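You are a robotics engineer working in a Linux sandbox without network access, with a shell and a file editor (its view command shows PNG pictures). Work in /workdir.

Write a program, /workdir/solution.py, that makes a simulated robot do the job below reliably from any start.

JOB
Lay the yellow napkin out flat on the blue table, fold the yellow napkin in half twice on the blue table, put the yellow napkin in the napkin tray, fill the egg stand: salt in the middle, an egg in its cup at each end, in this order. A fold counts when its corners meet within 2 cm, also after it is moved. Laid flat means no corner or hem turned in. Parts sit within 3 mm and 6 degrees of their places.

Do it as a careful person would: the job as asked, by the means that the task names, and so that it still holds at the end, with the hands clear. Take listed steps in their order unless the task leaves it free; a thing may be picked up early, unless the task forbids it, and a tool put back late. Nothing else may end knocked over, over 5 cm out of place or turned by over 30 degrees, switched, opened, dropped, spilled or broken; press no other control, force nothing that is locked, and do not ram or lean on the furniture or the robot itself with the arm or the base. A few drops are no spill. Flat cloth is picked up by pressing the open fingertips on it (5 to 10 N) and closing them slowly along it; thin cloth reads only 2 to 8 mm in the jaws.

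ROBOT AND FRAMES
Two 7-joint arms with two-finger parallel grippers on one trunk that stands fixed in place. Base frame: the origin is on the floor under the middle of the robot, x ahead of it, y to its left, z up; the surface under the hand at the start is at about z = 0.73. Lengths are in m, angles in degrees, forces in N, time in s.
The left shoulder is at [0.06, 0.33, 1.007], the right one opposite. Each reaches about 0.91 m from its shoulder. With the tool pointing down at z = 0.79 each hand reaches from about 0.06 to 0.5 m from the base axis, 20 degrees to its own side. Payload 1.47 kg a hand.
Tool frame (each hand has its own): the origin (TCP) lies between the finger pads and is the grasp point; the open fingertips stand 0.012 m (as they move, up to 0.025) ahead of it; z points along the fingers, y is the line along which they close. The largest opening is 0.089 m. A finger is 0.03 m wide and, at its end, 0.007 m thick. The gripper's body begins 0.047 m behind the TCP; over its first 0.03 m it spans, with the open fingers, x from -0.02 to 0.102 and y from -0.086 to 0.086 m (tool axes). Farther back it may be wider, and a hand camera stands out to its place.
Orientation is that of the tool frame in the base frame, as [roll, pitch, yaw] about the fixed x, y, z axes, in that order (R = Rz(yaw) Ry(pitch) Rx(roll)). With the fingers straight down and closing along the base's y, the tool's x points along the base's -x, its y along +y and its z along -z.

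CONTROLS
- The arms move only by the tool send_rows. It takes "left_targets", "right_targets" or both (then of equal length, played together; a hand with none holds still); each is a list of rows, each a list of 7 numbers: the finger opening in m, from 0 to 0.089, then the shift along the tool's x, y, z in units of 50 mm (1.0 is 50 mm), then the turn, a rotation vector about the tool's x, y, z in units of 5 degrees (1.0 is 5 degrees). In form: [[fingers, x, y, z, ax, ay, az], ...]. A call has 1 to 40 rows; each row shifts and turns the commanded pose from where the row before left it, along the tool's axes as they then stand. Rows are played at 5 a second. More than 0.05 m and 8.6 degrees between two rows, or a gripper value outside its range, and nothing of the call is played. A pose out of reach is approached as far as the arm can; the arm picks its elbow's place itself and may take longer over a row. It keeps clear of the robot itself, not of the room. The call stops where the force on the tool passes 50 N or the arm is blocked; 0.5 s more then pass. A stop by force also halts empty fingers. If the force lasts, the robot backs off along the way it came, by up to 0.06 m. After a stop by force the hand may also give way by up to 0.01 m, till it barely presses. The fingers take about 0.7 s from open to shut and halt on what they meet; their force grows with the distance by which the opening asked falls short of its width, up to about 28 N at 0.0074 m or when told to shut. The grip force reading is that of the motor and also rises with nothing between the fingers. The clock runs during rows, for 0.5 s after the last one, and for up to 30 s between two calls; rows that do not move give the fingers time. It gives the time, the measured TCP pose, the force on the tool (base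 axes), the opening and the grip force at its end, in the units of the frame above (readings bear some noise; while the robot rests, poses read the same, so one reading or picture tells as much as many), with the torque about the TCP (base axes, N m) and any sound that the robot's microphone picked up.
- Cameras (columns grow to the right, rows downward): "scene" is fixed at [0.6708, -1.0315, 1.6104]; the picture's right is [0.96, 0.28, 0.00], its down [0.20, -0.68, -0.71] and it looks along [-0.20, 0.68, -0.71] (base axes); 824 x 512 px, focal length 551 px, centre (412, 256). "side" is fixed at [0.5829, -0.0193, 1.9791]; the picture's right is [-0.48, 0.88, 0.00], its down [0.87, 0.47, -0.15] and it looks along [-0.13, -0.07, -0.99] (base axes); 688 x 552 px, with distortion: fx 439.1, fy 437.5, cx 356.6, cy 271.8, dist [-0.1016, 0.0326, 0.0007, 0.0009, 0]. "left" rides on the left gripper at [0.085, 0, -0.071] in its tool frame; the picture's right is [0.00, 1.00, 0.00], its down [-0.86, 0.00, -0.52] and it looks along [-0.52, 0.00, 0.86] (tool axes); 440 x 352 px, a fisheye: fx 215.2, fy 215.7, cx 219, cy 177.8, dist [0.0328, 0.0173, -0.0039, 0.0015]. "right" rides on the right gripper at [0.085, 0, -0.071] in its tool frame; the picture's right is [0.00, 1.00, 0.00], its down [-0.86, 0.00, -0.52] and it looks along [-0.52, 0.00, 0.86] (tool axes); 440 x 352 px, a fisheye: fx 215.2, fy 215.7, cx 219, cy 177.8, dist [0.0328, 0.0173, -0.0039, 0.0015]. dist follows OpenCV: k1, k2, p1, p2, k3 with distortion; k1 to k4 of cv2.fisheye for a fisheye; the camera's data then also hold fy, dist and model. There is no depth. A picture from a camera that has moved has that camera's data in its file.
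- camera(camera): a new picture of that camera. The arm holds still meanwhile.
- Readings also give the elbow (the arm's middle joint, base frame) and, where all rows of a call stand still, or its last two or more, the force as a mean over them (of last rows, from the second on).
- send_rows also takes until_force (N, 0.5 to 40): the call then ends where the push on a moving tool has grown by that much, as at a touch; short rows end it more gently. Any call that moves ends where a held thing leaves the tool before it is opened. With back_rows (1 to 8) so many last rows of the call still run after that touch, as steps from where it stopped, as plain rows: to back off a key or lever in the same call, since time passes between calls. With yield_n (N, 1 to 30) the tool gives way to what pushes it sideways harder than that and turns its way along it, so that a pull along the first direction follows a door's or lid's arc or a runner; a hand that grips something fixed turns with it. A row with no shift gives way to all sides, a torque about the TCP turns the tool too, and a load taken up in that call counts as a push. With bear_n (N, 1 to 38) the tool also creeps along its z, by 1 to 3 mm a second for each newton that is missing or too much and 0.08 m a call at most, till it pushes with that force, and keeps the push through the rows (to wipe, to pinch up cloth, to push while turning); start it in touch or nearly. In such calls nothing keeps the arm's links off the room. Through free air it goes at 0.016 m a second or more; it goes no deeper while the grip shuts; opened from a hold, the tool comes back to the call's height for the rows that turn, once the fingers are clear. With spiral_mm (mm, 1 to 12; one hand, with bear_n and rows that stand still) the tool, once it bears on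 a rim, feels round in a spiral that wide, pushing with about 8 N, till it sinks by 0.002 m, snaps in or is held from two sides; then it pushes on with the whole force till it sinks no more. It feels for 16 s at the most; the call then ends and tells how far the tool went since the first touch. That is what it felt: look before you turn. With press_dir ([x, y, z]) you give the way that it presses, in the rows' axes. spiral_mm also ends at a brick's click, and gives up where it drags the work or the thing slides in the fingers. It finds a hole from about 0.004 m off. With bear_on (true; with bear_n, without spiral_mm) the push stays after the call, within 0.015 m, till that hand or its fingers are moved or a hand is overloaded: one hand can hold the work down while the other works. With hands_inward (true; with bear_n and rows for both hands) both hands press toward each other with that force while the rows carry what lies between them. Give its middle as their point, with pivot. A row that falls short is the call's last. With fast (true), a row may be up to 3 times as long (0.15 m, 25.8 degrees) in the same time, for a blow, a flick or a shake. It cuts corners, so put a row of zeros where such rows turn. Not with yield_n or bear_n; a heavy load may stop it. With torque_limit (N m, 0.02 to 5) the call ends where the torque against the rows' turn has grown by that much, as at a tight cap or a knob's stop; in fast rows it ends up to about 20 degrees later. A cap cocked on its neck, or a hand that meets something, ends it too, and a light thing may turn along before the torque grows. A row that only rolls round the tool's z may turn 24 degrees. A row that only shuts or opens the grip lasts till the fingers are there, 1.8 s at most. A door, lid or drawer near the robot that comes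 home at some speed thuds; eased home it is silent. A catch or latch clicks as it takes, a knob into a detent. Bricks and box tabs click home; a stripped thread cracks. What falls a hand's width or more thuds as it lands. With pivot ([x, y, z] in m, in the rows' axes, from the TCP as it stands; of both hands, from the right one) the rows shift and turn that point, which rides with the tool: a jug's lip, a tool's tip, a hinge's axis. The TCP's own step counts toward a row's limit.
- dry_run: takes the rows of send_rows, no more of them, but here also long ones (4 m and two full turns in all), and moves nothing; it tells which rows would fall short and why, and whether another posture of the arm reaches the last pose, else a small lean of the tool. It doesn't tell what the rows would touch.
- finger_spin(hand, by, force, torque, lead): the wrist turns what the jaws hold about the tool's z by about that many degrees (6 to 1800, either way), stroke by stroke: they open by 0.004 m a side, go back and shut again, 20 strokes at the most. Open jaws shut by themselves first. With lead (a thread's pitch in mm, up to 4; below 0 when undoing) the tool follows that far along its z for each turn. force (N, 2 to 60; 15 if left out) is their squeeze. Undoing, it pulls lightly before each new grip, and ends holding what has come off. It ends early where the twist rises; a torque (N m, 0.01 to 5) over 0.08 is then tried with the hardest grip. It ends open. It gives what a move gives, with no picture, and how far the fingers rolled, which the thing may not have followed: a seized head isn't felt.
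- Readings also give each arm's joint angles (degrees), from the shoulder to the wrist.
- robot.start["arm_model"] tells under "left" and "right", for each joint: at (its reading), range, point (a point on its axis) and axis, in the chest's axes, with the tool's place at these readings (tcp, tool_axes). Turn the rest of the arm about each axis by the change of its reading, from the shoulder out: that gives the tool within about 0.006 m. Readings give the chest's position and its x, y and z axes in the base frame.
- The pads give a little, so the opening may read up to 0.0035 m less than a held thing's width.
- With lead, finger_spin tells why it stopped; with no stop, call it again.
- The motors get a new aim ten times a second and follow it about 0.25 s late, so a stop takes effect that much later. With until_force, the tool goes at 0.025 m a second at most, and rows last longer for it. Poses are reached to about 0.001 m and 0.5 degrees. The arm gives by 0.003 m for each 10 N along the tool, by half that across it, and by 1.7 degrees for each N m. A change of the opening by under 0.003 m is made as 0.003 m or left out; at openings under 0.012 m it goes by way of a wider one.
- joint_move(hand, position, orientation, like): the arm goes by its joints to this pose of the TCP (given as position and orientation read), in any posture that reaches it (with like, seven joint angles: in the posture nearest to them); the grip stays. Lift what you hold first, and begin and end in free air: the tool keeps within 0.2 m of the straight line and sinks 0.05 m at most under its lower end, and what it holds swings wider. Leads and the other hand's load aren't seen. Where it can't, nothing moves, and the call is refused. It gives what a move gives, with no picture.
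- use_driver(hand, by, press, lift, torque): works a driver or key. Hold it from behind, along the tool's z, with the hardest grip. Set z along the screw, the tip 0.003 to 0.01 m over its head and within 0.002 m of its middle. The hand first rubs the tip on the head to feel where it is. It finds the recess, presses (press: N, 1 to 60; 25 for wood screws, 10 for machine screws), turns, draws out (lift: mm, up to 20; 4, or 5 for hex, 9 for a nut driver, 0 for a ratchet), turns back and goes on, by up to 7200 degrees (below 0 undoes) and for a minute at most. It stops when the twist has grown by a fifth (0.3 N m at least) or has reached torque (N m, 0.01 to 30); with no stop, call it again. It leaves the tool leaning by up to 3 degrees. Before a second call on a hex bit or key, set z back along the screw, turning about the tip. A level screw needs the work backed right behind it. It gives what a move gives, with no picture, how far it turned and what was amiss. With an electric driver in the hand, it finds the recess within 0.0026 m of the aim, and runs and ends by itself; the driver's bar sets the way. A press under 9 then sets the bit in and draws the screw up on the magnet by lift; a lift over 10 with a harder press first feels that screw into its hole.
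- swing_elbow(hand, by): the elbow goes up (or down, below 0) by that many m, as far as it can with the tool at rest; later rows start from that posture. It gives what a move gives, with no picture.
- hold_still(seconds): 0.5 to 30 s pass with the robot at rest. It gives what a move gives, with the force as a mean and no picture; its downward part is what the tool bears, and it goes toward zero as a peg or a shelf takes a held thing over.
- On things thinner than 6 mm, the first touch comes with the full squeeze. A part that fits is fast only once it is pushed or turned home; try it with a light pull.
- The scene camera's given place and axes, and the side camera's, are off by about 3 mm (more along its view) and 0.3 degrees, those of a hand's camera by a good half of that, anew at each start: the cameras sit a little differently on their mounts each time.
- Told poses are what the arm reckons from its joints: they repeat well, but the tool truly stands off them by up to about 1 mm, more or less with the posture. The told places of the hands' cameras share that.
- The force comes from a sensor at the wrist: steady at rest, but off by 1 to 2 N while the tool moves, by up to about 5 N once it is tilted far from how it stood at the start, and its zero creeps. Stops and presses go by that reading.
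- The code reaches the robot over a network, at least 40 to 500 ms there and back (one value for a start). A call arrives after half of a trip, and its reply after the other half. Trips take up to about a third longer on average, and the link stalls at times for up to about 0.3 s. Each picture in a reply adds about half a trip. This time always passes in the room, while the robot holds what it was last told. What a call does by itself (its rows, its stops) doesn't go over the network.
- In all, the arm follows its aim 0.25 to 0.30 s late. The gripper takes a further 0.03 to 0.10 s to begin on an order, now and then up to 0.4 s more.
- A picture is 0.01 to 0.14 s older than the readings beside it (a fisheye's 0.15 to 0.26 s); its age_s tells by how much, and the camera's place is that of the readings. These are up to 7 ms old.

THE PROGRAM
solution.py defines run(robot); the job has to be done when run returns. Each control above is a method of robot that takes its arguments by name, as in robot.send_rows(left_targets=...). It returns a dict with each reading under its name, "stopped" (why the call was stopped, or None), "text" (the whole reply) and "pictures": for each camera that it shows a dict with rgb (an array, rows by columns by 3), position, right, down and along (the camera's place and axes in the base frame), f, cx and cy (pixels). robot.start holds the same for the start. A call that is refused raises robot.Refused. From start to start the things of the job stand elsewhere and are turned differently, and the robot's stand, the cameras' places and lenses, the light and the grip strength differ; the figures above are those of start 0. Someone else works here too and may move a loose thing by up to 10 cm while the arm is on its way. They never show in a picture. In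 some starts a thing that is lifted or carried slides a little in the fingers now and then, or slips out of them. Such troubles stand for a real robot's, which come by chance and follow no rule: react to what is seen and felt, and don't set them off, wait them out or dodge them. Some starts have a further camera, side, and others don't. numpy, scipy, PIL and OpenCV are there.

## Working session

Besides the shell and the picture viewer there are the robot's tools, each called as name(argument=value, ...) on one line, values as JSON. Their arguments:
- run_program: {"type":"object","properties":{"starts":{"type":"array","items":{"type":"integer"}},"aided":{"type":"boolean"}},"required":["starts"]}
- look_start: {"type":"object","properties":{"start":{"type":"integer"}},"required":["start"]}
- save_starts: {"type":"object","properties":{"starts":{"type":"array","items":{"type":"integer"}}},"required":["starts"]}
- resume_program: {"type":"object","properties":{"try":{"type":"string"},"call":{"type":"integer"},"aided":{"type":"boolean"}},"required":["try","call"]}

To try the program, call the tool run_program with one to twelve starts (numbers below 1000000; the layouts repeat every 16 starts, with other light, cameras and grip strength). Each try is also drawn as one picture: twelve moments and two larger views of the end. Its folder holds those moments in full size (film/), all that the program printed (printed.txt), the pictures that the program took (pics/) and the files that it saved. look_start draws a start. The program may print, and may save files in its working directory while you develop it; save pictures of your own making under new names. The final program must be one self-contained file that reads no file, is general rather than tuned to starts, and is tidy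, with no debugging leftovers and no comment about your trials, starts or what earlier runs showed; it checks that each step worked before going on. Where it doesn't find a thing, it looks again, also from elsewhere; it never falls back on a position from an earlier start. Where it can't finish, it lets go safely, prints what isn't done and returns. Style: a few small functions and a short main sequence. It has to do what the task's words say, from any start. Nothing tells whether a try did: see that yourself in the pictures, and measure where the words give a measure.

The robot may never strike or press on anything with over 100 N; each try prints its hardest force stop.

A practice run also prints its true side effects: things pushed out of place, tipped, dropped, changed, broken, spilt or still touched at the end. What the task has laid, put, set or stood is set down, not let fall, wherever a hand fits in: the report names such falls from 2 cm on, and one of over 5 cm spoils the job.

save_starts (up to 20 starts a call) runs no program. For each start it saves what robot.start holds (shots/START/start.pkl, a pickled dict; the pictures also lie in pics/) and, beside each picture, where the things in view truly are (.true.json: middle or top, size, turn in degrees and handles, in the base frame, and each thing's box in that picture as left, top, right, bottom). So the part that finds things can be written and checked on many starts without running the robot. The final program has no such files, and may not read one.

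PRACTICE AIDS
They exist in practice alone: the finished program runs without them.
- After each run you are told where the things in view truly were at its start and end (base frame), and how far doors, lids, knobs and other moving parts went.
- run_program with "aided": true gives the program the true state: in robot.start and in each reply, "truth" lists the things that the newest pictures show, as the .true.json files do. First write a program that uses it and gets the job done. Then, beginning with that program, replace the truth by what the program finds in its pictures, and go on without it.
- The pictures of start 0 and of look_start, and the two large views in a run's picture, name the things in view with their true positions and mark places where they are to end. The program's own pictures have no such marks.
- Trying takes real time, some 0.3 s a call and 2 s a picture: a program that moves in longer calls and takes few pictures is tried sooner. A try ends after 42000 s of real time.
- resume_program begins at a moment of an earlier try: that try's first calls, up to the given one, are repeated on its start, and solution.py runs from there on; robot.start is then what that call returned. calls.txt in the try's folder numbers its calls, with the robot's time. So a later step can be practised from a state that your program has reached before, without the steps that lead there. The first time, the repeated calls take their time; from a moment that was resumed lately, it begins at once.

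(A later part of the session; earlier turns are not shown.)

```bash
cd /workdir; cat src/a_head.py src/b_arms.py
```

```text
"""Lays out, folds and stows the napkin, then fills the egg stand."""
import collections
import contextlib
import itertools

import cv2
import numpy as np
from scipy import ndimage, optimize, spatial
from scipy.spatial.transform import Rotation

HANDS = ('left', 'right')
SIDE = {'left': 1, 'right': -1}
TABLE = 0.73
OPEN = 0.089
TIPS = 0.026            # from the TCP to the tips of nearly shut fingers
CLOTH = 0.33            # the napkin's side
UP = np.array([0.0, 0.0, 1.0])


class Failed(Exception):
    """A step that cannot be finished."""


def unit(v):
    return np.asarray(v, float) / max(np.linalg.norm(v), 1e-9)


def heading(degrees):
    return np.array([np.cos(np.radians(degrees)), np.sin(np.radians(degrees))])


def bearing(v):
    return np.degrees(np.arctan2(v[1], v[0]))


def wrapped(degrees):
    return (degrees + 180) % 360 - 180


def at(xy, z):
    return np.array([xy[0], xy[1], z])


def best(choices):
    """The (merit, choice) pair with the most merit."""
    return max(choices, key=lambda pair: pair[0])


def turn(axis, degrees):
    return Rotation.from_rotvec(unit(axis) * np.radians(degrees)).as_matrix()


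# ---------------------------------------------------------------- arms

def down(yaw):
    """Fingers down; at yaw 0 they close along y and the camera is on the robot's side."""
    return turn(UP, yaw) @ np.diag([-1.0, 1.0, -1.0])


def from_shoulder(hand, p):
    return np.asarray(p) - [0.06, 0.33 * SIDE[hand], 1.007]


def in_reach(hand, p, axes):
    pointing = axes[..., 2]
    v = from_shoulder(hand, p) - 0.247 * pointing
    return np.hypot((v * pointing).sum(-1), np.linalg.norm(np.cross(v, pointing), axis=-1) - 0.076) < 0.622


def reaching(hand, p, yaw):
    """Fingers down, and leaning outward no more than the reach demands."""
    v = from_shoulder(hand, p)
    choices = Rotation.from_rotvec(np.outer(np.radians(range(0, 80, 2)), unit([v[1], -v[0], 0]))).as_matrix() @ down(yaw)
    return choices[np.argmax(np.r_[in_reach(hand, p, choices)[:-1], True])]


def wrist_allows(hand, xy, yaw):
    """Whether the wrist's last joint keeps off its ends with the hand at this place and yaw."""
    return abs(SIDE[hand] * (yaw - bearing(from_shoulder(hand, at(xy, 0)))) - 180) < 173


def pack(hand, p, axes, opening):
    """A pose as numbers to interpolate: position, lean (a rotation vector), the wrist's yaw, opening."""
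    axis = np.cross(-UP, axes[:, 2])
    lean = unit(axis) * np.arctan2(np.linalg.norm(axis), -axes[2, 2])
    yaw = bearing(-(Rotation.from_rotvec(-lean).as_matrix() @ axes)[:, 0])
    return np.r_[p, lean, np.radians(SIDE[hand] * ((SIDE[hand] * yaw + 20) % 360 - 20)), opening]


def unpack(v):
    return v[:3], Rotation.from_rotvec(v[3:6]).as_matrix() @ down(np.degrees(v[6])), v[7]


def hand_points(p, axes, opening):
    """Points on the fingers, body and camera of a hand in this pose."""
    fingers = [(x, side * (opening / 2 + out), z) for x in (-0.015, 0, 0.015) for side in (-1, 1)
               for out, z in ((0.007, TIPS), (0.015, 0), (0.03, -0.025), (0.042, -0.047))]
    body = [(x, y, z) for x in (-0.035, 0, 0.035) for y in np.linspace(-0.06, 0.06, 5) for z in (-0.085, -0.115)]
    camera = [(x, y, z) for x, z in ((0.07, -0.06), (0.102, -0.047), (0.11, -0.085)) for y in (-0.025, 0, 0.025)]
    return p + np.array(fingers + body + camera) @ axes.T


class Arms:
    """Moves the hands along straight lines in the base frame and keeps the last readings."""

    def __init__(self, robot):
        self.robot = robot
        self.state = dict(robot.start)
        self.grip = {h: min(OPEN, self.state[h + '_width']) for h in HANDS}
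        self.lens_offset = {h: np.zeros(3) for h in HANDS}
        self.hue = {}

    def position(self, hand):
        return np.array(self.state[hand + '_position'], float)

    def axes(self, hand):
        return Rotation.from_euler('xyz', self.state[hand + '_orientation'], degrees=True).as_matrix()

    def width(self, hand):
        return self.state[hand + '_width']

    def picture(self, hand):
        self.state.update(self.robot.camera(camera=hand))
        pic = self.state['pictures'][hand]
        return dict(pic, position=pic['position'] + self.axes(hand) @ self.lens_offset[hand],
                    hue=self.hue.setdefault(hand, table_hue(pic)))

    def rows(self, legs, step, swing):
        now = {h: (self.position(h), self.axes(h), self.grip[h]) for h in HANDS if any(h in leg for leg in legs)}
        rows = {h: [] for h in now}
        for leg in legs:
            goal = {h: tuple(old if new is None else new for old, new in
                             itertools.zip_longest(now[h], leg.get(h, ()))) for h in now}
            ends = {h: (pack(h, *now[h]), pack(h, *goal[h])) for h in now}
            count = max([leg.get('rows', 1)] + [int(np.ceil(max(
                np.linalg.norm((b - a)[:3]) / leg.get('step', step),
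                np.degrees(np.hypot(np.linalg.norm((b - a)[3:6]) * 1.3, (b - a)[6] * 1.05)) / swing))) for a, b in ends.values()])
            for h, (a, b) in ends.items():
                for p, axes, opening in map(unpack, np.linspace(a, b, count + 1)[1:]):
                    last_p, last_axes, _ = now[h]
                    twist = Rotation.from_matrix(last_axes.T @ axes).as_rotvec(degrees=True)
                    rows[h].append(np.r_[np.clip(opening, 0, OPEN), last_axes.T @ (p - last_p) / 0.05, twist / 5].tolist())
                    now[h] = (p, axes, opening)
        return rows, {h: pose[0] for h, pose in now.items()}

    def move(self, *legs, step=0.048, **options):
        """Each leg maps hands to (position, axes, opening); None keeps a value. Returns what cut the move short."""
        rows, goals = self.rows(legs, step, 22 if options.get('fast') else 8)
        for i in range(0, len(next(iter(rows.values()))), 40):
            part = {h: r[i:i + 40] for h, r in rows.items()}
            self.state.update(self.robot.send_rows(**{h + '_targets': r for h, r in part.items()}, **options))
            if self.state['stopped']:
                log('STOP', self.state['stopped'])
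                return self.state['stopped']
            self.grip.update({h: r[-1][0] for h, r in part.items()})
        if any(np.linalg.norm(self.position(h) - goal) > 0.015 for h, goal in goals.items()):
            log('SHORT', {h: np.round(self.position(h) - goal, 3).tolist() for h, goal in goals.items()}, repr([l for l in self.state['text'].split('\n') if 'short' in l]))
            return 'out of reach'

    def travel(self, *legs):
        """A quick move through free air that comes to rest after each leg."""
        return self.move(*(part for leg in legs for part in (leg, {})), {}, step=0.09, fast=True)

    def can(self, *legs):
        rows, _ = self.rows(legs, 0.09, 22)
        text = self.robot.dry_run(**{h + '_targets': r[:40] for h, r in rows.items()})['text']
        if 'fall short' in text:
            log('CANNOT', text)
        return 'fall short' not in text

    def settle(self, poses):
        """Takes empty hands to these poses high over the table, by the joints if an arm has wound itself up."""
        self.travel(poses)
        for hand in [*poses] * 2:
            p, axes, _ = poses[hand]
            inward = -SIDE[hand] * bearing(from_shoulder(hand, p))
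            like = [inward, 0, 0, 110, 0, 70, inward - 180 + SIDE[hand] * np.degrees(pack(hand, p, axes, 0)[6])]
            strain = np.abs(np.subtract(self.state[hand + '_joint angles'], like))[[0, 2, 3, 6]].max()
            if strain > 85 or np.linalg.norm(self.position(hand) - p) > 0.015:
                log('WOUND', hand, np.round(self.state[hand + '_joint angles']), np.round(like), self.position(hand) - p)
                with contextlib.suppress(self.robot.Refused):
                    angles = Rotation.from_matrix(axes).as_euler('xyz', degrees=True)
                    self.state.update(self.robot.joint_move(hand=hand, position=list(p), orientation=list(angles), like=like))
                    log('UNWOUND', hand, np.round(self.state[hand + '_joint angles']))
```

```bash
cd /workdir; cat src/h_fold.py
```

```text
# ---------------------------------------------------------------- sliding and folding

QUARTER = (CLOTH / 2 + 0.005,) * 2
OVERHANG = 0.027                        # of the napkin's end beyond the table's edge, to be taken by its faces
DEPTHS = np.array([0.036, 0.021])       # of the left and right fingertips under that end


def swept(corners, goal, spin, bow=np.zeros(2)):
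    """The places that these points pass as their middle goes to the goal, bowing aside, and they turn about it."""
    middle = corners.mean(0)
    return np.array([middle + share * (goal - middle) + np.sin(np.pi * share) * bow + (corners - middle) @ turn(UP, share * spin)[:2, :2].T
                     for share in np.linspace(0, 1, 7)])


def room_along(table, stages):
    return table.room(np.concatenate([resample(stage, 60) for stage in stages])).min()


def push(arms, table, spots, yaws, opening, floor=0.0):
    """Presses on the napkin and takes it along, each hand through its spots and yaws; False if the arms cannot."""
    def pose(stage, height):
        return {h: tips_at(xy[stage], height, reaching(h, at(xy[stage], TABLE + TIPS + height), yaws[h][stage]), opening) for h, xy in spots.items()}
    path = [pose(stage, floor) for stage in range(7)]
    if not all(is_clear(table, leg) for leg in path) or not arms.can(pose(0, 0.12), *path[::2]):
        return False
    if arms.travel(pose(0, 0.12)) or not bear_down(arms, path[0], 4):
        return False
    sunk = {h: UP * (arms.position(h)[2] - path[0][h][0][2]) for h in spots}
    arms.move(*({h: (p + sunk[h], axes) for h, (p, axes, _) in leg.items()} for leg in path[1:]), step=0.015, bear_n=4)
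    arms.move({'step': 0.015, **{h: (arms.position(h) + UP * 0.03,) for h in spots}}, {h: (arms.position(h) + UP * 0.11,) for h in spots})
    truth(arms, 'slid')
    return True


def slide(arms, table, outline, way, centre, spins):
    """Brings the napkin to this centre with both hands and turns it by one of the spins; gives that spin."""
    corners = outline.facing(-way)
    shift = (centre - corners.mean(0)) @ way
    for spin in spins:
        goal = centre + (max(0, table.front + 0.02 - swept(corners, centre, spin)[-1, :, 0].min()), 0)
        routes = [swept(corners, goal, spin, bow) for bow in sorted(np.mgrid[-0.09:0.04:0.03, -0.04:0.05:0.02].reshape(2, -1).T, key=np.linalg.norm)]
        stages = max(routes, key=lambda route: min(0.012, room_along(table, route), route[..., 0].min() - table.front))
        depths = (0.6, 0.4) if spin < -30 else (0.7 if shift > 0 else 0.2,) * 2
        spots = {h: np.array([(1 - depth) * side, (1 - depth) * (1 - side), depth * (1 - side), depth * side]) @ stages
                 for h, depth, side in zip(HANDS, depths, (0.88, 0.12))}
        log('SLIDE', spin, goal - corners.mean(0))
        if push(arms, table, spots, {h: 180 * SIDE[h] + spin * np.linspace(-0.5, 0.5, 7) for h in HANDS}, 0.012):
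            return spin
    raise Failed('there is no room to slide the napkin')


def choose_lane(table, patch, width, yaws):
    """The point on the table's front edge and the yaw from which a strip of this width has the most room."""
    def merit(lane):
        y, yaw = lane
        strip = box((table.front, y) + 0.12 * heading(yaw), (0.24, width), yaw)
        return min(0.025, table.room(resample(strip, 80)).min()) - 0.05 * abs(y - patch.centre[1]) - 0.0003 * abs(yaw)
    y, yaw = max(itertools.product(patch.centre[1] + np.linspace(-0.05, 0.05, 21), yaws), key=merit)
    return np.array([table.front, y]), yaw


class Hem(Bar):
    """Two pinches, with the cameras outward, near the ends of one hem."""
    hang, trail = CLOTH - HEM_BITE, 0.234

    def __init__(self, grips, inset):
        super().__init__(grips)
        self.insets = np.array([inset, inset])

    def landing(self, lower, yaw):
        """Poses that let the held corners down on these two and leave them."""
        return self.laying(lower.mean(0) + 0.019 * heading(yaw), yaw, -heading(yaw), ((0.02, 0.017),), LOOSEN, 0.013)


class Clamps:
    """Both hands, pointing down and inward from the sides, with the napkin's overhanging end between their pads."""
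    hands, yaw, hang, trail, insets = HANDS, 0.0, 0.32, 0.214, DEPTHS + 0.005

    def __init__(self, front, sides, pitches):
        tips = sides - DEPTHS * (1, -1)
        self.front, self.pitches = front, dict(zip(HANDS, pitches))
        self.middle, self.span = np.array([front - 0.02, tips.mean()]), tips[0] - tips[1] - 0.02

    def hand_pose(self, hand, middle, height, yaw, opening, out):
        """A hand with the tip of its lower pad so high and so far out; it leans back when it is high in front of the table."""
        lean = 40 * ramp(self.front - middle[0], -0.04, 0.03) * ramp(height, 0.05, 0.15)
        pitch = self.pitches[hand] - 10 * (hand == 'left' and out < 0.06) * ramp(height, -0.012, 0.006)
        axes = turn(UP, yaw) @ turn((0, 1, 0), lean) @ turn((SIDE[hand], 0, 0), pitch - 90) @ down(180)
        tip = at(middle + SIDE[hand] * (self.span / 2 + out) * heading(yaw + 90), TABLE + height)
        return tip - (TIPS - 0.014 * (opening / OPEN) ** 3) * axes[:, 2] + SIDE[hand] * opening / 2 * axes[:, 1], axes, opening

    def pose(self, middle, height, yaw, opening=0.0, out=0.0):
        return {h: self.hand_pose(h, middle, height, yaw, opening, out) for h in HANDS}

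    def taking(self):
        """Poses that bring the lower fingers down beside the end, in under it and up, and then shut the upper ones on it."""
        stages = (0.02, 0.09, 0.06, 0.05), (-0.005, 0.02, 0.055, 0.06), (-0.005, -0.044, 0.05, 0.08), (-0.005, -0.044, 0.008, 0.085), (-0.005, -0.012, 0, 0.06)
        return [{h: self.hand_pose(h, self.middle + (ahead, 0), max(height, share * height), 0, max(share, 0.7) * opening, 0.01 + share * out)
                 for h, share in zip(HANDS, (1, 0.6))} for ahead, height, out, opening in stages] + [self.pose(self.middle, 0.007, 0, opening) for opening in (0.035, 0)]

    def landing(self, lower, yaw):
        """Poses that let the held corners down on these two, going by the open side, and leave them."""
        end = lower[0] - (self.span / 2 + self.insets[0]) * heading(yaw + 90) + 0.012 * heading(yaw)
        stages = (0.04, 0.03, 0, 0), (0.015, 0.018, 0, 0), (0, 0.016, 0, 0), (0, 0.016, 0.02, 0), (0, 0.018, 0.02, 0.03), (0, 0.035, 0.02, 0.052), (0, 0.12, 0.02, 0.052)
        return [self.pose(end + ahead * heading(yaw), height, yaw, opening, out) for ahead, height, opening, out in stages]


def doubling(bar, edge, yaw, out):
    """Where the free end comes to lie, and the poses that hang it so far out over the table's edge, drag it there and turn back."""
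    way, skew = heading(yaw), bar.span / 2 * abs(np.sin(np.radians(yaw)))
    end, start = edge + (0.03 + skew) * way, edge - (out + skew) * way
    forth = [(start, bar.hang + 0.01), (start, 0.18 if out > 0 else bar.hang), (end + 0.02 * way, 0.15 if out > 0 else bar.hang - 0.04)]
    back = [(end + ahead * way, height) for ahead, height in ((bar.trail, 0.13), (0.165, 0.125), (0.12, 0.1), (0.08, 0.068))]
    return end, [bar.pose(xy, height, yaw) for xy, height in forth + back]


def lower_corners(bar, end, yaw):
    return end + np.outer((bar.span / 2 + bar.insets) * (1, -1), heading(yaw + 90))


def near_corners(arms, expected, way):
    """Both near corners, each seen by the hand beside it; one that is not seen is placed by the other."""
    seen = [near_corner(arms, h, xy, way) for h, xy in zip(HANDS, expected)]
    log('corners', *seen, 'expected', np.array(expected))
    shifts = [xy - place for xy, place in zip(seen, expected) if xy is not None]
    return expected + np.array(shifts) if shifts else None


def double(arms, bar, over, edge, yaw, out):
    """Hangs the napkin from the bar, lays its lower half down and the upper half back on it, corner on corner."""
    end, legs = doubling(bar, edge, yaw, out)
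    arms.move(*lifting(bar, over, edge, yaw, bar.hang)[:-1], legs[0], step=0.04)
    truth(arms, 'hung')
    arms.move(*legs, {'rows': 2}, step=0.035)
    lower = near_corners(arms, lower_corners(bar, end, yaw), heading(yaw))
    for h in HANDS:
        shot(arms, h, 'look' + h)
    truth(arms, 'look')
    lower = lower_corners(bar, end, yaw) if lower is None else lower
    lay(arms, bar.landing(lower, np.clip(bearing(lower[0] - lower[1]) - 90, yaw - 8, yaw + 8)))
    truth(arms, 'released')


def hem_between(table, corners, inset):
    """The pinches for the hem between these two corners, the left one first; None if the hands have no room there."""
    along = unit(corners[1] - corners[0])
    sites = [Site(0, xy + SIDE[h] * inset * along, normal(along), 1.0, 1.0) for h, xy in zip(HANDS, corners)]
    grips = [grip for h, site in zip(HANDS, sites) for _, grip in grips_at(table, h, site, HEM_BITE) if abs(grip.yaw) > 200]
    return Hem(grips, inset) if len(grips) == 2 else None


def plan_first_fold(arms, table, outline, corners, edge, yaw):
    """The pinches and the distance in front of the table with which the arms can fold from this hem; None if they cannot."""
    for inset, out in itertools.product((0.018, 0.025), (0.04, 0.02, -0.02)):
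        bar = hem_between(table, corners, inset)
        if bar:
            end, legs = doubling(bar, edge, yaw, out)
            if bar.can(arms, table, lifting(bar, outline.middle, edge, yaw, bar.hang) + legs + bar.landing(lower_corners(bar, end, yaw), yaw)):
                return bar, out


def fold_first(arms, table, patch, outline):
    """Folds the flat napkin in half, with its crease on the far side, or else slides it to where the hands get at its near hem."""
    corners, lane = outline.facing(-patch.away), choose_lane(table, patch, CLOTH, range(-12, 13, 4))
    plan = plan_first_fold(arms, table, outline, corners, *lane)
    if not plan or not approach(arms, patch, plan[0]):
        skew = wrapped(bearing(corners[0] + corners[3] - corners[1] - corners[2]) - 90 - patch.yaw)
        slide(arms, table, outline, patch.away, patch.point(0.01, 0), [-skew, 0])
        return
    bar, out = plan
    seen = near_corners(arms, corners[:2], heading(bar.yaw))
    if seen is not None and np.abs(seen - corners[:2]).max() < 0.03:
        bar = hem_between(table, seen, bar.insets[0]) or bar
        mark(outline, bar)
        log('FOLD out', out, 'lane', *lane, 'span', bar.span)
        truth(arms, 'before')
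        if not pinch(arms, bar):
            double(arms, bar, outline.middle, *lane, out)


def front_edge(view, rough):
    """The x of the table's front edge, from a view whose camera stood behind it; the blue's blur reaches a little beyond it."""
    near = np.abs(view.xy[:, 0, 0] - rough) < 0.02
    blue = np.exp(view.light - view.yellow)[near]
    bare = (np.abs(view.red + view.yellow)[near][-6:].max(0) < 0.16) & (blue[-6:].min(0) > 0.6)
    if near.sum() < 35 or bare.sum() < 100:
        return rough
    return view.xy[near, 0, 0][ndimage.gaussian_filter1d(np.diff(blue[:, bare].mean(1)), 1.5).argmax()] + 0.0035


def overhang(arms, table, patch, outline):
    """Slides the half-folded napkin square to the table's front edge, till its near end hangs over."""
    corners, (edge, _) = outline.facing(-heading(0)), choose_lane(table, patch, CLOTH - 0.03, [0])
    spin = 90 - bearing(corners[0] + corners[3] - corners[1] - corners[2])
    turned = swept(corners, corners.mean(0), spin)[-1]
    stages = swept(corners, corners.mean(0) + edge - (OVERHANG + turned[0, 0], turned[:2, 1].mean()), spin)
    log('OVERHANG', spin, edge, stages[0])
    for depth in (0.28, 0.45):
        spots = {h: np.array([(1 - depth) * side, (1 - depth) * (1 - side), depth * (1 - side), depth * side]) @ stages for h, side in zip(HANDS, (0.88, 0.12))}
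        if push(arms, table, spots, {h: 270 * SIDE[h] + spin * np.linspace(-0.5, 0.5, 7) for h in HANDS}, 0.012):
            return
    raise Failed("there is no room to slide the napkin over the table's edge")


def plan_second_fold(arms, table, sides):
    """The flattest clamps, and the distance in front of the table, with which the arms can fold between these sides."""
    for pitches, out in itertools.product(((48, 55), (55, 55), (55, 62), (62, 66)), (0.045, 0.03)):
        bar = Clamps(table.front, sides, pitches)
        end, legs = doubling(bar, bar.middle + (0.02, 0), 0, out)
        legs = bar.taking() + legs + bar.landing(lower_corners(bar, end, 0), 0)[2::3]
        if all(is_clear(table, {h: leg[h]}) for leg in legs for h in HANDS) and arms.can(*legs):
            return bar, out
    raise Failed("there is no room to take the napkin at the table's edge")


def fold_second(arms, table, patch, outline):
    """Folds the half-folded napkin, whose crease is on the right, again, or else slides it to where its end can be taken."""
    near = outline.facing(-heading(0))[:2]
    if abs(table.front - OVERHANG - near[0, 0] + 0.002) > 0.007 or abs(near[0, 0] - near[1, 0]) > 0.014:
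        return overhang(arms, table, patch, outline)
    across = outline.rim[np.abs(outline.rim[:, 0] - table.front - 0.015) < 0.01, 1]
    bar, out = plan_second_fold(arms, table, np.array([across.max() - 0.002, across.min() + 0.002]))
    log('FOLD out', out, bar.pitches, bar.middle, 'span', bar.span)
    above, beside, below, under, *rising, raised, shut = bar.taking()
    truth(arms, 'before')
    stopped = arms.travel(above) or not is_unmoved(arms, 'left', outline, near[0] + (0.06, 0))
    stopped = stopped or arms.move(beside) or arms.move(below, under, step=0.006, until_force=15)
    log('under', *(arms.state[h + '_force'] for h in HANDS))
    stopped = stopped or arms.move(*rising, raised, {**shut, 'rows': 6}, {'rows': 1}, step=0.008)
    truth(arms, 'shut')
    if stopped or len(holding(arms, HANDS)) < 2:
        arms.move(*[raised] * (not stopped), beside, above, step=0.02)
    else:
        arms.move(bar.pose(bar.middle + (0.008, 0), 0.045, 0), step=0.015)
        peek(arms, HANDS, 'lift')
        double(arms, bar, bar.middle + (0.08, 0), bar.middle + (0.02, 0), 0, out)


def fold_in_half(arms, table, patch, outline, fold, folds):
    """Works at a fold till the napkin's outline is no longer that of so many folds; gives its outline then."""
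    for attempt in range(5):
        table.front = front_edge(outline.view, table.front)
        fold(arms, table, patch, outline)
        outline = view_napkin(arms, table, patch.centre)
        if outline.misfit(folds) > 0.03:
            break
    return outline


def fold_twice(arms, table, patch, outline):
    """Folds the flat napkin toward the robot, turns its crease to the right and folds it again; gives its outline then."""
    outline = fold_in_half(arms, table, patch, outline, fold_first, 0)
    log('HALF', outline.misfit(1), outline.sides(), outline.blunt())
    if outline.misfit(1) > 0.015:
        return outline
    slide(arms, table, outline, patch.away, patch.centre, (-85, -75, -60))
    return fold_in_half(arms, table, patch, view_napkin(arms, table, patch.centre), fold_second, 1)


def shake_out(arms, table, patch, outline):
    """Opens a badly folded napkin by lifting its top layer alone, which a light pinch inside the near left corner takes."""
    for attempt in range(3):
        corner = outline.nearest(outline.middle + (-0.3, 0.3))
        inside = corner + 0.04 * unit(outline.middle - corner)
        sites = [Site(0, inside - 0.015 * way, way, 0.0, 0.0) for way in CIRCLE[::15]]
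        choices = [(-cost, Bar([grip], patch.yaw), False) for site in sites for cost, grip in grips_at(table, 'left', site, 0.026)]
        spread(arms, table, patch, outline, *choose_bar(arms, table, patch, outline, choices, False), force=4)
        outline = view_napkin(arms, table, patch.centre)
        log('UNFOLD', outline.misfit(1), outline.misfit(2))
        if min(outline.misfit(1), outline.misfit(2)) > 0.035:
            break
    return outline


def fold_napkin(arms, table, patch):
    """Lays the napkin flat and folds it twice, anew if the folds are not true; gives its outline."""
    outline = view_napkin(arms, table, patch.centre)
    for slack in SLACKS:
        outline = lay_flat(arms, table, patch, outline)
        log('FLAT')
        outline = fold_twice(arms, table, patch, outline)
        log('QUARTER', outline.misfit(2), outline.sides(), outline.blunt())
        inspect(arms, outline)
        slack = SLACKS[-1] if arms.state['time'] > 0 else slack  # debug
        if outline.misfit(2) < slack:
            return outline
        if min(outline.misfit(1), outline.misfit(2)) < 0.035 and slack < SLACKS[-1]:
            outline = shake_out(arms, table, patch, outline)
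        if slack == SLACKS[-1]: break  # debug
    raise Failed('the napkin is not folded neatly')


SLACKS = (0.0115, 0.03)


# ---------------------------------------------------------------- stowing

TOW_BITE = 0.04
TRAIL = 0.135           # from the towing fingers to the part of the napkin that drags


def nudge(arms, table, outline, yaw, goal, spin, floor=0.0):
    """Slides and turns the folded napkin, whose closed corner points along this yaw, with the right hand alone."""
    middle = outline.quadrangle().mean(0)
    spots = swept(middle + np.outer((-0.015, 0.015), heading(yaw)), goal, spin)[:, 0]
    yaws = (yaw + spin / 2 + 90) % 180 - 270 + spin * np.linspace(-0.5, 0.5, 7)
    log('NUDGE', goal - middle, spin)
    return push(arms, table, {'right': spots}, {'right': yaws}, 0.055, floor)


def closed_corner(outline, yaw):
    """The folded napkin's corner that points about along this yaw, and the yaw of its diagonal."""
    corners = outline.quadrangle()
    corner = corners[np.argmax(corners @ heading(yaw))]
    return corner, yaw + wrapped(bearing(corner - corners.mean(0)) - yaw)


def entries(tray):
    """The yaws at which the napkin may be towed into the tray, each with its cost."""
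    return [(wrapped(tray.yaw + 45 + 90 * k) + askew, abs(askew) * 2) for k in range(4) for askew in range(-18, 19, 6)]


def line_up(arms, table, outline, yaw):
    """Slides the folded napkin to where a nearly straight tow leads into the tray; gives its yaw there."""
    tray, middle, choices = table.one('tray'), outline.quadrangle().mean(0), []
    for (entry, cost), bend, distance in itertools.product(entries(tray), range(-40, 41, 10), (0.3, 0.33, 0.36)):
        goal, spin = tray.xy - distance * heading(entry + bend * 0.6), wrapped(entry + bend - yaw)
        cost += abs(bend) + 0.1 * abs(spin) + 50 * np.linalg.norm(goal - middle) + 500 * max(0, goal[0] - 0.62)
        choices.append((cost, goal, spin))

    def has_room(choice):
        _, goal, spin = choice
        stages = swept(box(middle, QUARTER, yaw + 45), goal, spin)
        return stages[-1, :, 0].min() > table.front + 0.01 and table.room(goal + 0.12 * heading(yaw + spin)) > 0.025 and room_along(table, stages[1:]) > 0.005
    for cost, goal, spin in itertools.islice(filter(has_room, sorted(choices, key=lambda choice: choice[0])), 8):
        log('LINE', cost, goal)
        if nudge(arms, table, outline, yaw, goal, spin):
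            return yaw + spin
    return yaw


def towing(start, yaw, end, entry):
    """The fingers' places and the napkin's yaws as it is towed on a smooth curve from the start to the end."""
    t, a, b = np.linspace(0, 1, 21)[:, None], start - TRAIL * heading(yaw), end - TRAIL * heading(entry)
    third = np.linalg.norm(b - a) / 3
    trail = (1 - t) ** 3 * a + 3 * t * (1 - t) * ((1 - t) * (a + third * heading(yaw)) + t * (b - third * heading(entry))) + t ** 3 * b
    yaws = yaw + wrapped(bearing(np.gradient(trail, axis=0, edge_order=2).T) - yaw)
    return trail + TRAIL * heading(yaws).T, yaws


def tow(arms, table, patch, outline, yaw):
    """Raises the folded napkin by the corner from which all its layers hang and tows it over the tray's rim; gives its yaw then."""
    (corner, yaw), tray = closed_corner(outline, yaw), table.one('tray')
    site, choices = Site(0, outline.nearest(corner), -heading(yaw), 1.0, 1.0), []
    for entry, cost in entries(tray):
        path, yaws = towing(site.xy + TOW_BITE * site.inward, yaw, tray.xy + (0.126 - TOW_BITE) * heading(entry), entry)
        choices += [(cost + np.abs(np.diff(yaws)).sum(), path, yaws, Bar([grip], yaw)) for _, grip in grips_at(table, 'right', site, TOW_BITE)]
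    for cost, path, yaws, bar in sorted(choices, key=lambda choice: choice[0])[:16]:
        gone = np.r_[0, np.cumsum(np.linalg.norm(np.diff(path, axis=0), axis=1))]
        heights = np.minimum(0.09, np.minimum(0.03 + 1.5 * gone, 0.013 + 0.9 * (gone[-1] - gone)))
        legs = [bar.pose(*stage) for stage in zip(path[1:-1], heights[1:], yaws[1:])] + bar.laying(path[-1], yaws[-1], heading(yaws[-1]), (), LOOSEN, 0.008)
        if all(map(bar.can_turn, yaws, path)) and bar.can(arms, table, legs[:-5:2] + legs[-5:]):
            mark(outline, bar)
            log('STOW', 'tray', tray.xy, tray.yaw, 'cost', cost, 'yaws', yaws[0], yaws[-1], 'final', wrapped(yaws[-1] - tray.yaw) % 90)
            if not (approach(arms, patch, bar) and is_unmoved(arms, 'right', outline, bar.middle)) or pinch(arms, bar):
                return yaw
            truth(arms, 'lifted')
            arms.move(*legs[:-6], step=0.025)
            lay(arms, legs[-6:])
            truth(arms, 'stowed')
            return yaws[-1]
    raise Failed('there is no room to tow the napkin into the tray')


def find_tray(arms, table, outline):
    """The tray: looked for anew while it is bare, and fitted by its rim in the napkin's view once the napkin covers it."""
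    tray = table.one('tray')
    if tray.gap(outline.rim).min() > 0:
        table.survey(arms, {'right': ['tray']})
    else:
        vars(tray).update(vars(refine(outline.view, likeness(outline.view, 'tray') * table.on_top(outline.view.xy), tray)[1]))
    return table.one('tray')


def stow(arms, table, patch, outline):
    """Puts the folded napkin in the tray and sees that it lies within the rim."""
    yaw, lined_up = -45, False
    for attempt in range(7):
        tray, yaw = find_tray(arms, table, outline), closed_corner(outline, yaw)[1]
        out = tray.gap(outline.rim).max()
        log('IN TRAY', out, 'yaw', yaw, (yaw - tray.yaw) % 90, outline.middle - tray.xy)
        if out < (-0.009 if attempt < 4 else 0):
            return
        if out < 0.05:
            nudge(arms, table, outline, yaw, tray.xy, 45 - (yaw - tray.yaw) % 90, 0.006)
        elif lined_up or tray.gap(outline.rim).min() < 0:
            yaw = tow(arms, table, patch, outline, yaw)
        else:
            yaw, lined_up = line_up(arms, table, outline, yaw), True
        outline = view_napkin(arms, table, arms.position('right')[:2])
    raise Failed('the napkin is not in the tray')
```

```bash
cd /workdir; cat src/g_cloth.py; cat src/z_main.py src/y_debug.py
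```

```text
# ---------------------------------------------------------------- handling cloth

HELD = 0.0011           # the jaws read more than this with cloth between them
MARGIN = 0.008          # from the cloth's edge to the finger that starts outside it
HEM_BITE = 0.026
# Ways to let go: the opening, then the hand's distances from the end and its heights as it leaves.
STROKE = 0.03, (-0.013, 0.003), (-0.05, 0.003), (-0.05, 0.04), (-0.05, 0.11)
LOOSEN = 0.045, (-0.019, 0.004), (-0.019, 0.012), (-0.019, 0.04), (-0.019, 0.11)
LEANS = Rotation.from_euler('YX', sorted(itertools.product(range(-25, 46, 5), (0, -4, 4, -8, 8)),
                                         key=lambda lean: abs(lean[0]) + 4 * abs(lean[1])), degrees=True).as_matrix()


def tips_at(xy, height, axes, opening):
    """The pose that puts the fingertips over this place, with the hand's lowest point so high above the table."""
    p = at(xy, 0) - TIPS * axes[:, 2]
    return p + UP * (TABLE + height - hand_points(p, axes, opening)[:, 2].min()), axes, opening


class Grip:
    """A pinch across the cloth's edge: one finger starts just outside it, the other stands a bite inside."""

    def __init__(self, hand, site, yaw, bite):
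        self.hand, self.site, self.yaw, self.bite = hand, site, yaw, bite
        self.opening, self.start, self.xy = bite + MARGIN, site.xy + site.inward * (bite - MARGIN) / 2, site.xy + site.inward * bite
        self.beyond, choices = self.xy + 0.3 * self.opening * site.inward, down(yaw) @ LEANS
        reached = np.all([in_reach(hand, at(xy, TABLE) - TIPS * choices[..., 2], choices) for xy in (self.start, self.beyond)], 0)
        self.axes, self.reached = choices[reached.argmax()], reached.any()

    def pose(self, xy, height, opening):
        """The hand over this place; of leaning fingers, the low corners count."""
        return tips_at(xy - self.axes[:2, 0] * np.clip(-0.03 * self.axes[2, 0], -0.01, 0.01), height, self.axes, opening)

    def open(self, height):
        return self.pose(self.start, height, self.opening)

    def shut(self, height):
        return self.pose(self.xy, height, 0.0)

    def lifted(self):
        return self.pose(self.beyond, 0.025, 0.0)

    def cost(self, table):
        room, outer = table.leeway(hand_points(*self.open(0))), self.site.xy - MARGIN * self.site.inward
        if not self.reached or room < 0.002 or outer[0] < table.front + 0.006:
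            return np.inf
        return 4 * abs(self.axes[2, 1]) + 0.6 * abs(self.axes[2, 0]) + 60 * max(0, 0.009 - room)


def grips_at(table, hand, site, bite):
    """The ways in which this hand can pinch at a site, each with its cost."""
    yaws = SIDE[hand] * ((SIDE[hand] * (bearing(site.inward) + 90) + 5) % 180 - 5 + np.array([0, 180]))
    grips = [Grip(hand, site, yaw, bite) for yaw in yaws if abs(yaw) < 335 and wrist_allows(hand, site.xy, yaw)]
    return [(cost, grip) for cost, grip in ((grip.cost(table), grip) for grip in grips) if cost < np.inf]


class Bar:
    """One or two grips that move as a whole; facing along its yaw, the left hand is on the left."""

    def __init__(self, grips, yaw=None):
        self.grips, self.hands = grips, [g.hand for g in grips]
        self.middle, self.span = np.mean([g.xy for g in grips], 0), np.linalg.norm(grips[0].xy - grips[-1].xy)
        self.yaw = (bearing(grips[0].xy - grips[1].xy) + 90) % 360 - 180 if yaw is None else yaw

    def each(self, pose):
        return {g.hand: pose(g) for g in self.grips}

    def pose(self, middle, height, yaw, opening=0.0):
        """The hands with the bar's middle over this place."""
        def pose(g):
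            xy = middle + turn(UP, yaw - self.yaw)[:2, :2] @ unit(g.xy - self.middle) * self.span / 2
            return tips_at(xy, height, reaching(g.hand, at(xy, TABLE + TIPS + height), g.yaw + yaw - self.yaw), opening)
        return self.each(pose)

    def can_turn(self, yaw, xy):
        return all(-8 < SIDE[g.hand] * (g.yaw + yaw - self.yaw) < 335 and wrist_allows(g.hand, xy, g.yaw + yaw - self.yaw) for g in self.grips)

    def laying(self, end, yaw, way, path, release, floor=0.0):
        """Poses that lead along this way to the end and let go there."""
        opening, *leaving = release
        return [self.pose(end - back * way, floor + height, yaw, width)
                for steps, width in (((*path, (0, 0.005)), 0.0), (leaving, opening)) for back, height in steps]

    def can(self, arms, table, legs):
        """Whether the hands reach the cloth and then these poses, clear of each other and of the things."""
        above, on = (self.each(lambda g: g.open(height)) for height in (0.12, 0))
        return all(is_clear(table, leg) for leg in (on, *legs)) and arms.can(above, on, self.each(Grip.lifted), *legs[:-3])


def is_clear(table, poses):
    """Whether hands in these poses are clear of the things and of each other."""
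    bodies = [hand_points(*pose) for pose in poses.values()]
    return table.leeway(np.concatenate(bodies)) > 0.002 and (len(bodies) == 1 or spatial.distance.cdist(*bodies).min() > 0.012)


def holding(arms, hands):
    return [h for h in hands if arms.width(h) > HELD]


def let_go(arms, hands):
    arms.move({'rows': 2, **{h: (None, None, 0.035) for h in hands}}, {'step': 0.02, **{h: (arms.position(h) + UP * 0.04,) for h in hands}},
              {h: (at(arms.position(h), max(CLEAR, arms.position(h)[2] + 0.04)),) for h in hands})


def approach(arms, patch, bar):
    """Brings the bar's hands over their sites, and the other hand out of the way. Gives whether they got there."""
    make_room(arms, patch, bar)
    return not arms.travel(bar.each(lambda g: g.open(0.12)))


def make_room(arms, patch, bar):
    for hand in set(HANDS) - set(bar.hands):
        arms.travel({hand: (at(arms.position(hand), max(arms.position(hand)[2] + 0.03, CLEAR)), None, OPEN)}, {hand: aside(hand, patch.centre)})


def bear_down(arms, poses, force):
    """Lowers the hands to poses on the table and presses; False, with the hands raised, if they meet something on the way."""
    def lifted(height):
        return {h: (p + UP * height, *rest) for h, (p, *rest) in poses.items()}
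    if not arms.move(lifted(0.03)):
        arms.move(lifted(0.004), step=0.005, until_force=8)
    if max(np.linalg.norm(arms.position(h) - pose[0]) for h, pose in poses.items()) > 0.013:
        log('BLOCKED', [arms.position(h) - pose[0] for h, pose in poses.items()])
        arms.move(lifted(0.12))
        return False
    arms.move({'rows': 5, **{h: () for h in poses}}, bear_n=force)
    return True


def pinch(arms, bar, force=10):
    """Presses on the cloth, gathers it between the fingers and lifts it a little. Gives the grips that failed, and then lets go."""
    if not bear_down(arms, bar.each(lambda g: g.open(0)), force):
        return bar.grips
    closing = bar.each(lambda g: (arms.position(g.hand) + at(g.xy - g.start, 0), None, 0.0))
    arms.move({'rows': round(bar.grips[0].opening / 0.005), **closing}, bear_n=force)
    widths = np.array([arms.width(h) for h in bar.hands])
    arms.move(bar.each(lambda g: g.lifted()[:1]), step=0.012)
    log('pinch', [(g.hand[0], np.round(g.xy, 3).tolist(), round(g.yaw), np.round(g.axes[2, :2], 2).tolist()) for g in bar.grips], widths, np.array([arms.width(h) for h in bar.hands]))
    failed = [g for g in bar.grips if not HELD < arms.width(g.hand) < 0.02]
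    if failed:
        arms.move(bar.each(lambda g: g.shut(0.012)[:2]), step=0.015)
        arms.move({**bar.each(lambda g: g.open(0.012)), 'rows': 4}, {**bar.each(lambda g: g.open(0.04)), 'step': 0.02}, bar.each(lambda g: g.open(0.12)))
    return failed


def lifting(bar, over, goal, yaw, hang):
    """Poses that raise the napkin over this place and take it, turning, to the goal."""
    stages = (0.7 * bar.middle + 0.3 * over, 0.4, 0), (0.3 * bar.middle + 0.4 * over + 0.3 * goal, 0.8, 0.25), ((over + goal) / 2, 1, 0.6), (goal, 1, 1)
    return [bar.pose(xy, share * (hang + 0.01), bar.yaw + part * (yaw - bar.yaw)) for xy, share, part in stages]


def stretch(arms, bar, middle, height, yaw, span):
    """Draws the hands apart to this span, or till the cloth between them is taut."""
    if span > bar.span + 0.006:
        bar.span = span
        arms.move(bar.pose(middle, height, yaw), step=0.005, until_force=2)
        tips = [arms.position(h) + TIPS * arms.axes(h)[:, 2] for h in HANDS]
        bar.span = min(span, np.linalg.norm(tips[0] - tips[1]) - 0.005 * bool(arms.state['stopped']))
    log('stretched', bar.span, [arms.width(h) for h in HANDS])


def lay(arms, legs):
    *path, end, opened, stroked, raised, clear = legs
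    arms.move(*path, {**end, 'step': 0.015}, {'rows': 1}, step=0.035)
    log('tips', np.array([arms.position(h) + TIPS * arms.axes(h)[:, 2] for h in end]), [arms.width(h) for h in end])
    arms.move({**opened, 'rows': 2}, {'rows': 1})
    arms.move({**stroked, 'step': 0.01}, {**raised, 'step': 0.02}, clear)


# ---------------------------------------------------------------- laying the napkin out

def spreading(table, patch, bar, whole, toward):
    """How far the napkin hangs from this bar, where the bar starts to lay it in the patch, and its poses from there.

    It is laid toward the robot, or else away from it, so that its free end is drawn over the table's front edge.
    """
    hang = np.hypot(CLOTH, 0 if whole else CLOTH - 2 * INSET - bar.span) - bar.grips[0].bite
    side = sum(SIDE[g.hand] * g.site.corner for g in bar.grips) * max(0, 0.12 - bar.span / 2) * (bar.span > 0)
    if toward:
        way, end = -patch.away, patch.point(0.025 - CLOTH / 2, 0)
        path = (hang + 0.04, hang + 0.01), (hang - 0.04, hang - 0.04), (0.04, 0.03)
    else:
        way, end = patch.away, patch.point(min(hang + 0.01 - CLOTH / 2, 0.76 - patch.centre[0]), side)
        back = min(hang + 0.08, end[0] - table.front + 0.04)
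        path = (back, hang + 0.01), (back - 0.02, hang - 0.08), (0.04, 0.03)
    trails_inward = cloth_ahead(bar) * (way @ patch.away) < 0
    return hang, end - path[0][0] * way, bar.laying(end, patch.yaw, way, path, LOOSEN if trails_inward else STROKE)


def cloth_ahead(bar):
    """1 if the cloth lies ahead of the bar's grips, -1 if it lies behind them."""
    return np.mean([g.site.inward for g in bar.grips], 0) @ heading(bar.yaw)


def bars(table, patch, outline, avoid, chance):
    """Ways to take hold of the napkin: (how much it promises to open it, the bar, whether that holds a whole hem)."""
    sites, bite = outline.sites(), 0.04 if outline.spread < 0.35 else 0.032 if outline.spread < 0.75 else HEM_BITE
    luck = [chance() - 1.5 * sum(np.linalg.norm(s.xy - xy) < 0.02 for xy in avoid)
            - 0.4 * ramp((s.xy - patch.centre) @ patch.away, 0.06, 0.14) * (1 - s.corner) for s in sites]
    options = {h: [grips_at(table, h, site, bite) for site in sites] for h in HANDS}
    for i, j in itertools.combinations(range(len(sites)), 2):
        if 0.12 < np.linalg.norm(sites[i].xy - sites[j].xy) < 0.35:
            worth, whole = outline.worth(sites[i], sites[j])
            for left, right in ((i, j), (j, i)):
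                for (cost, a), (more, b) in itertools.product(options['left'][left], options['right'][right]):
                    bar = Bar([a, b])
                    roomy = bar.span > 0.115 + 0.09 * ramp(abs(bar.yaw), 40, 80) and abs(bar.yaw) < 115
                    if roomy and bar.can_turn(patch.yaw, patch.centre):
                        yield worth + luck[i] + luck[j] - cost - more - abs(bar.yaw) / 200 - 0.2 * whole * cloth_ahead(bar), bar, whole
    for hand, (i, site) in itertools.product(HANDS, enumerate(sites)):
        for cost, grip in options[hand][i]:
            yield 0.8 * site.corner + 0.3 * site.tip + luck[i] - cost - 0.5, Bar([grip], patch.yaw), False


def choose_bar(arms, table, patch, outline, choices, may_come_back):
    """The best of these bars that the arms can work, whether it holds a whole hem, and whether to lay toward the robot."""
    budget = {1: 8, 2: 24}
    for merit, bar, whole in sorted(choices, key=lambda choice: -choice[0]):
        toward = may_come_back and whole and cloth_ahead(bar) > 0.5
        if budget[len(bar.grips)] and is_clear(table, bar.each(lambda g: g.open(0))):
            budget[len(bar.grips)] -= 1
            hang, start, legs = spreading(table, patch, bar, whole, toward)
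            if bar.can(arms, table, lifting(bar, outline.middle, start, patch.yaw, hang) + legs):
                log('BAR', merit, 'whole' if whole else '', 'toward' if toward else '', round(bar.yaw), bar.span, [round(float(g.site.corner), 2) for g in bar.grips], 'facing', cloth_ahead(bar), budget)
                mark(outline, bar)
                return bar, whole, toward
    raise Failed('there is no room to take hold of the napkin')


def spread(arms, table, patch, outline, bar, whole=False, toward=False, force=10):
    """Lifts the napkin, draws it taut and lays it down. Gives the grips that failed to take hold."""
    failed = pinch(arms, bar, force) if approach(arms, patch, bar) else bar.grips
    if failed:
        return failed
    hang, start, _ = spreading(table, patch, bar, whole, toward)
    arms.move(*lifting(bar, outline.middle, start, patch.yaw, hang), step=0.04)
    if len(holding(arms, bar.hands)) == 2:
        stretch(arms, bar, start, hang + 0.01, patch.yaw, CLOTH - 2 * INSET if whole else min(bar.span + 0.2, CLOTH - 0.012))
    lay_down(arms, table, patch, bar, whole, toward)
    return []


def lay_down(arms, table, patch, bar, whole, toward):
    """Lays the napkin in the patch with those of the bar's hands that still hold it."""
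    held = [g for g in bar.grips if g.hand in holding(arms, bar.hands)]
    if not held:
        return let_go(arms, bar.hands)
    if len(held) < len(bar.grips):
        log('LOST ONE')
        bar, whole, toward = Bar(held, bar.yaw), False, False
        make_room(arms, patch, bar)
    lay(arms, spreading(table, patch, bar, whole, toward)[2])


def lay_flat(arms, table, patch, outline):
    """Spreads the napkin again and again till it lies flat; gives its outline."""
    avoid, toward, rng = [], False, np.random.default_rng(0)
    for attempt in range(9):
        if outline.is_flat(0.002 * max(0, attempt - 3)):
            return outline
        choices = bars(table, patch, outline, avoid, lambda: rng.uniform(0, 0.2))
        bar, whole, toward = choose_bar(arms, table, patch, outline, choices, not toward)
        failed = spread(arms, table, patch, outline, bar, whole, toward)
        avoid, toward = (avoid + [g.site.xy for g in failed], False) if failed else ([], toward)
        outline = view_napkin(arms, table, patch.centre)
    if not outline.is_flat(0.012):
        raise Failed('the napkin does not lie flat')
    return outline


def run(robot):
    arms = Arms(robot)
    ARMS.append(arms)
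    try:
        table = Table(arms)
        patch = choose_patch(table)
        log('PATCH', patch.centre, patch.yaw, 'front', table.front, 'tray', table.one('tray').xy, table.one('tray').yaw)
        calibrate(arms, table)
        clear_patch(arms, table, patch)
        calibrate_right(arms, view_napkin(arms, table, patch.centre).middle)
        table.survey(arms, {'right': ['tray']})
        stow(arms, table, patch, fold_napkin(arms, table, patch))
        truth(arms, 'in')
        if arms.state['time'] < 450:
            fill_stand(arms, table)
            truth(arms, 'end')
    except Exception:
        import traceback
        log(*traceback.format_exc().split('\n')[-6:])

# ---- debugging
ARMS = []
NOTES = [0]
RNG = []
LAST = []


def log(*items):
    def short(v):
        if isinstance(v, (float, np.floating)):
            return f'{v:.3f}'
        if isinstance(v, np.ndarray):
            return str(np.round(v, 4).tolist())
        if isinstance(v, dict) and 'own_corners' in v:
            return f"own={v['own_corners']} top={v['top_z']} open={v['lies_open']}"
        return v.split('; the commanded')[0][:200] if isinstance(v, str) else str(v)
    with open('log.txt', 'a') as f:
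        f.write(f"{ARMS[0].state['time']:6.1f} " + ' '.join(short(v) for v in items) + '\n')


def napkin(arms, fresh=False):
    if fresh:
        arms.state.update(arms.robot.camera(camera='scene'))
    t = arms.state.get('truth') or []
    found = [o for o in (t['things'] if isinstance(t, dict) else t) if o['name'] == 'yellow napkin']
    return found[0] if found else None


SCENES = [(.67, -1.03), (.76, -1.04), (.48, .76), (.62, .54), (.76, .59), (.15, -.87), (.75, -.92), (.71, .47), (.5, 1.14), (.01, .42), (.7, .74), (.63, 1.24), (.72, -.97), (.72, -.93), (.61, .96), (.76, .96)]


def layout():
    return int(np.linalg.norm(np.array(SCENES) - ARMS[0].robot.start['pictures']['scene']['position'][:2], axis=1).argmin())


def inspect(arms, o):
    if not 0.2 < o.spread < 0.35:
        return
    corner = o.facing(-heading(0))[0]
    p = at(corner + 0.085 * heading(180), 0.81)
    arms.travel({'left': (at(p, 0.95), down(180), OPEN), 'right': aside('right', o.middle)}, {'left': (p, down(180), OPEN)})
    NOTES[0] += 1
    pic = arms.picture('left')
    view = Overhead(pic, corner + (0.02, -0.02), 0.06, TABLE + 0.005, 0.00025)
    im = np.ascontiguousarray(cv2.remap(pic['rgb'], view.uv, None, cv2.INTER_CUBIC)[::-1, ::-1, ::-1])
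    c = truth(arms, 'close')
    for q in c:
        q = (view.lens + (q - view.lens) * (view.z - view.lens[2]) / (q[2] - view.lens[2]))[:2]
        cv2.circle(im, tuple(int(round(x)) for x in (np.array(im.shape[1::-1]) - 1 - (q - view.origin)[::-1] / view.cell)), 3, (0, 255, 0), -1)
    cv2.putText(im, str(round(1000 * spatial.distance.pdist(c).max())), (5, 470), 0, 1, (0, 0, 0), 2)
    cv2.imwrite(f'close_{NOTES[0]:02d}.png', im)
    arms.travel({'left': (at(p, 0.95),)}, {'left': aside('left', o.middle)})


def truth(arms, tag):
    n = napkin(arms, True)
    if n:
        c = np.array(n['own_corners'])
        log('TRUTH', tag, 'apart', round(1000 * spatial.distance.pdist(c).max()), n)
        return c


def shot(arms, hand, tag):
    NOTES[0] += 1
    im = cv2.resize(arms.picture(hand)['rgb'][20:290, 70:370, ::-1], None, fx=2, fy=2, interpolation=cv2.INTER_CUBIC)
    cv2.imwrite(f'shot_{NOTES[0]:02d}_{tag}.png', im)


def mark(o, bar):
    name, im, px = LAST
    for g in bar.grips:
        cv2.arrowedLine(im, px(g.start - g.site.inward * g.opening / 2), px(g.start + g.site.inward * g.opening / 2), (0, 0, 255) if g.hand == 'right' else (255, 0, 0), 3, tipLength=.3)
    cv2.imwrite(name, im)


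def peek(arms, hands, tag):
    NOTES[0] += 1
    crops = [arms.picture(h)['rgb'][140:290, 145:295, ::-1] for h in hands]
    im = cv2.resize(np.hstack(crops + [np.zeros_like(crops[0])] * (2 - len(crops))), None, fx=2, fy=2, interpolation=cv2.INTER_CUBIC)
    cv2.putText(im, f"{arms.state['time']:.0f} {tag} {[round(arms.width(h) * 1000, 1) for h in hands]}", (5, 290), 0, .8, (0, 255, 0), 2)
    cv2.imwrite(f'peek_{NOTES[0]:02d}_{tag}.png', im)


def note(arms, o):
    pic = o.view.pic
    view = Overhead(pic, o.view.xy.mean((0, 1)), 0.26)
    im = np.ascontiguousarray(cv2.remap(pic['rgb'], view.uv, None, cv2.INTER_CUBIC)[::-1, ::-1, ::-1])
    px = lambda p: tuple(int(round(x)) for x in (np.array(im.shape[1::-1]) - 1 - (np.asarray(p[:2]) - view.origin)[::-1] / view.cell))
    for i in o.tips:
        if o.corner(i) > 0:
            cv2.putText(im, f'{o.corner(i):.1f}', px(o.rim[i]), 0, .7, (255, 255, 255), 2)
    n = napkin(arms, True)
    for p in n['own_corners'] if n else []:
        cv2.drawMarker(im, px(p), (0, 255, 0), 0, 12, 2)
    cv2.putText(im, f"t={arms.state['time']:.0f} a={o.spread:.2f}", (5, 510), 0, 1, (0, 0, 0), 2)
    NOTES[0] += 1
    cv2.imwrite(f'nap_{NOTES[0]:02d}.png', im)
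    LAST[:] = f'nap_{NOTES[0]:02d}.png', im, px
    log('view', NOTES[0], o.spread, np.round(o.sides(), 3), np.round(o.blunt() * 1000), n)
    log('quad', o.quadrangle())
    log('joints', *(np.round(arms.state[h + '_joint angles']).astype(int) for h in HANDS))


def note_things(arms, view, found, merit):
    pic = [p for p in arms.state['pictures'].values()][-1]
    im = np.ascontiguousarray(cv2.remap(pic['rgb'], view.uv, None, cv2.INTER_CUBIC)[..., ::-1])
    names = {'cup': 'egg cup', 'egg': 'boiled egg', 'salt': 'salt shaker', 'holder': 'pulp egg holder', 'stand': 'egg stand', 'tray': 'tray'}
    NOTES[0] += 1
    for t in found:
        cv2.polylines(im, [np.round((view.silhouette(t.body()) - view.origin) / view.cell * 8).astype(np.int32)[:, ::-1]], True, (0, 0, 255), 1, cv2.LINE_AA, 3)
        T = arms.state.get('truth') or []
        T = [o.get('centre', o.get('top')) for o in (T['things'] if isinstance(T, dict) else T) if o['name'] == names[t.kind]]
        error = min((t.xy - c[:2] for c in T), key=np.linalg.norm) * 1000 if T else None
        log('seen', NOTES[0], t.kind, t.xy, t.foot, 'lying' if t.lying else '', round(t.yaw), merit, 'err', None if error is None else np.round(error, 1))
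    cv2.imwrite(f'thing_{NOTES[0]:02d}.png', im[::-1, ::-1])


def seated(arms):
    T = arms.state.get('truth') or []
    T = T['things'] if isinstance(T, dict) else T
    stand = [o['centre'] for o in T if o['name'] == 'egg stand']
    if not stand:
        return 'no stand in truth'
    rel = lambda o: np.round((np.array(o['centre']) - stand[0]) * 1000).astype(int).tolist()[:2]
    return ' '.join(f"{o['name'].split()[-1]}{rel(o)}z{o['foot_top_z'][0]}t{o['tilt']}".replace(' ', '') for o in T
                    if o['name'] in ('egg cup', 'boiled egg', 'salt shaker') and abs(rel(o)[0]) < 40)
```

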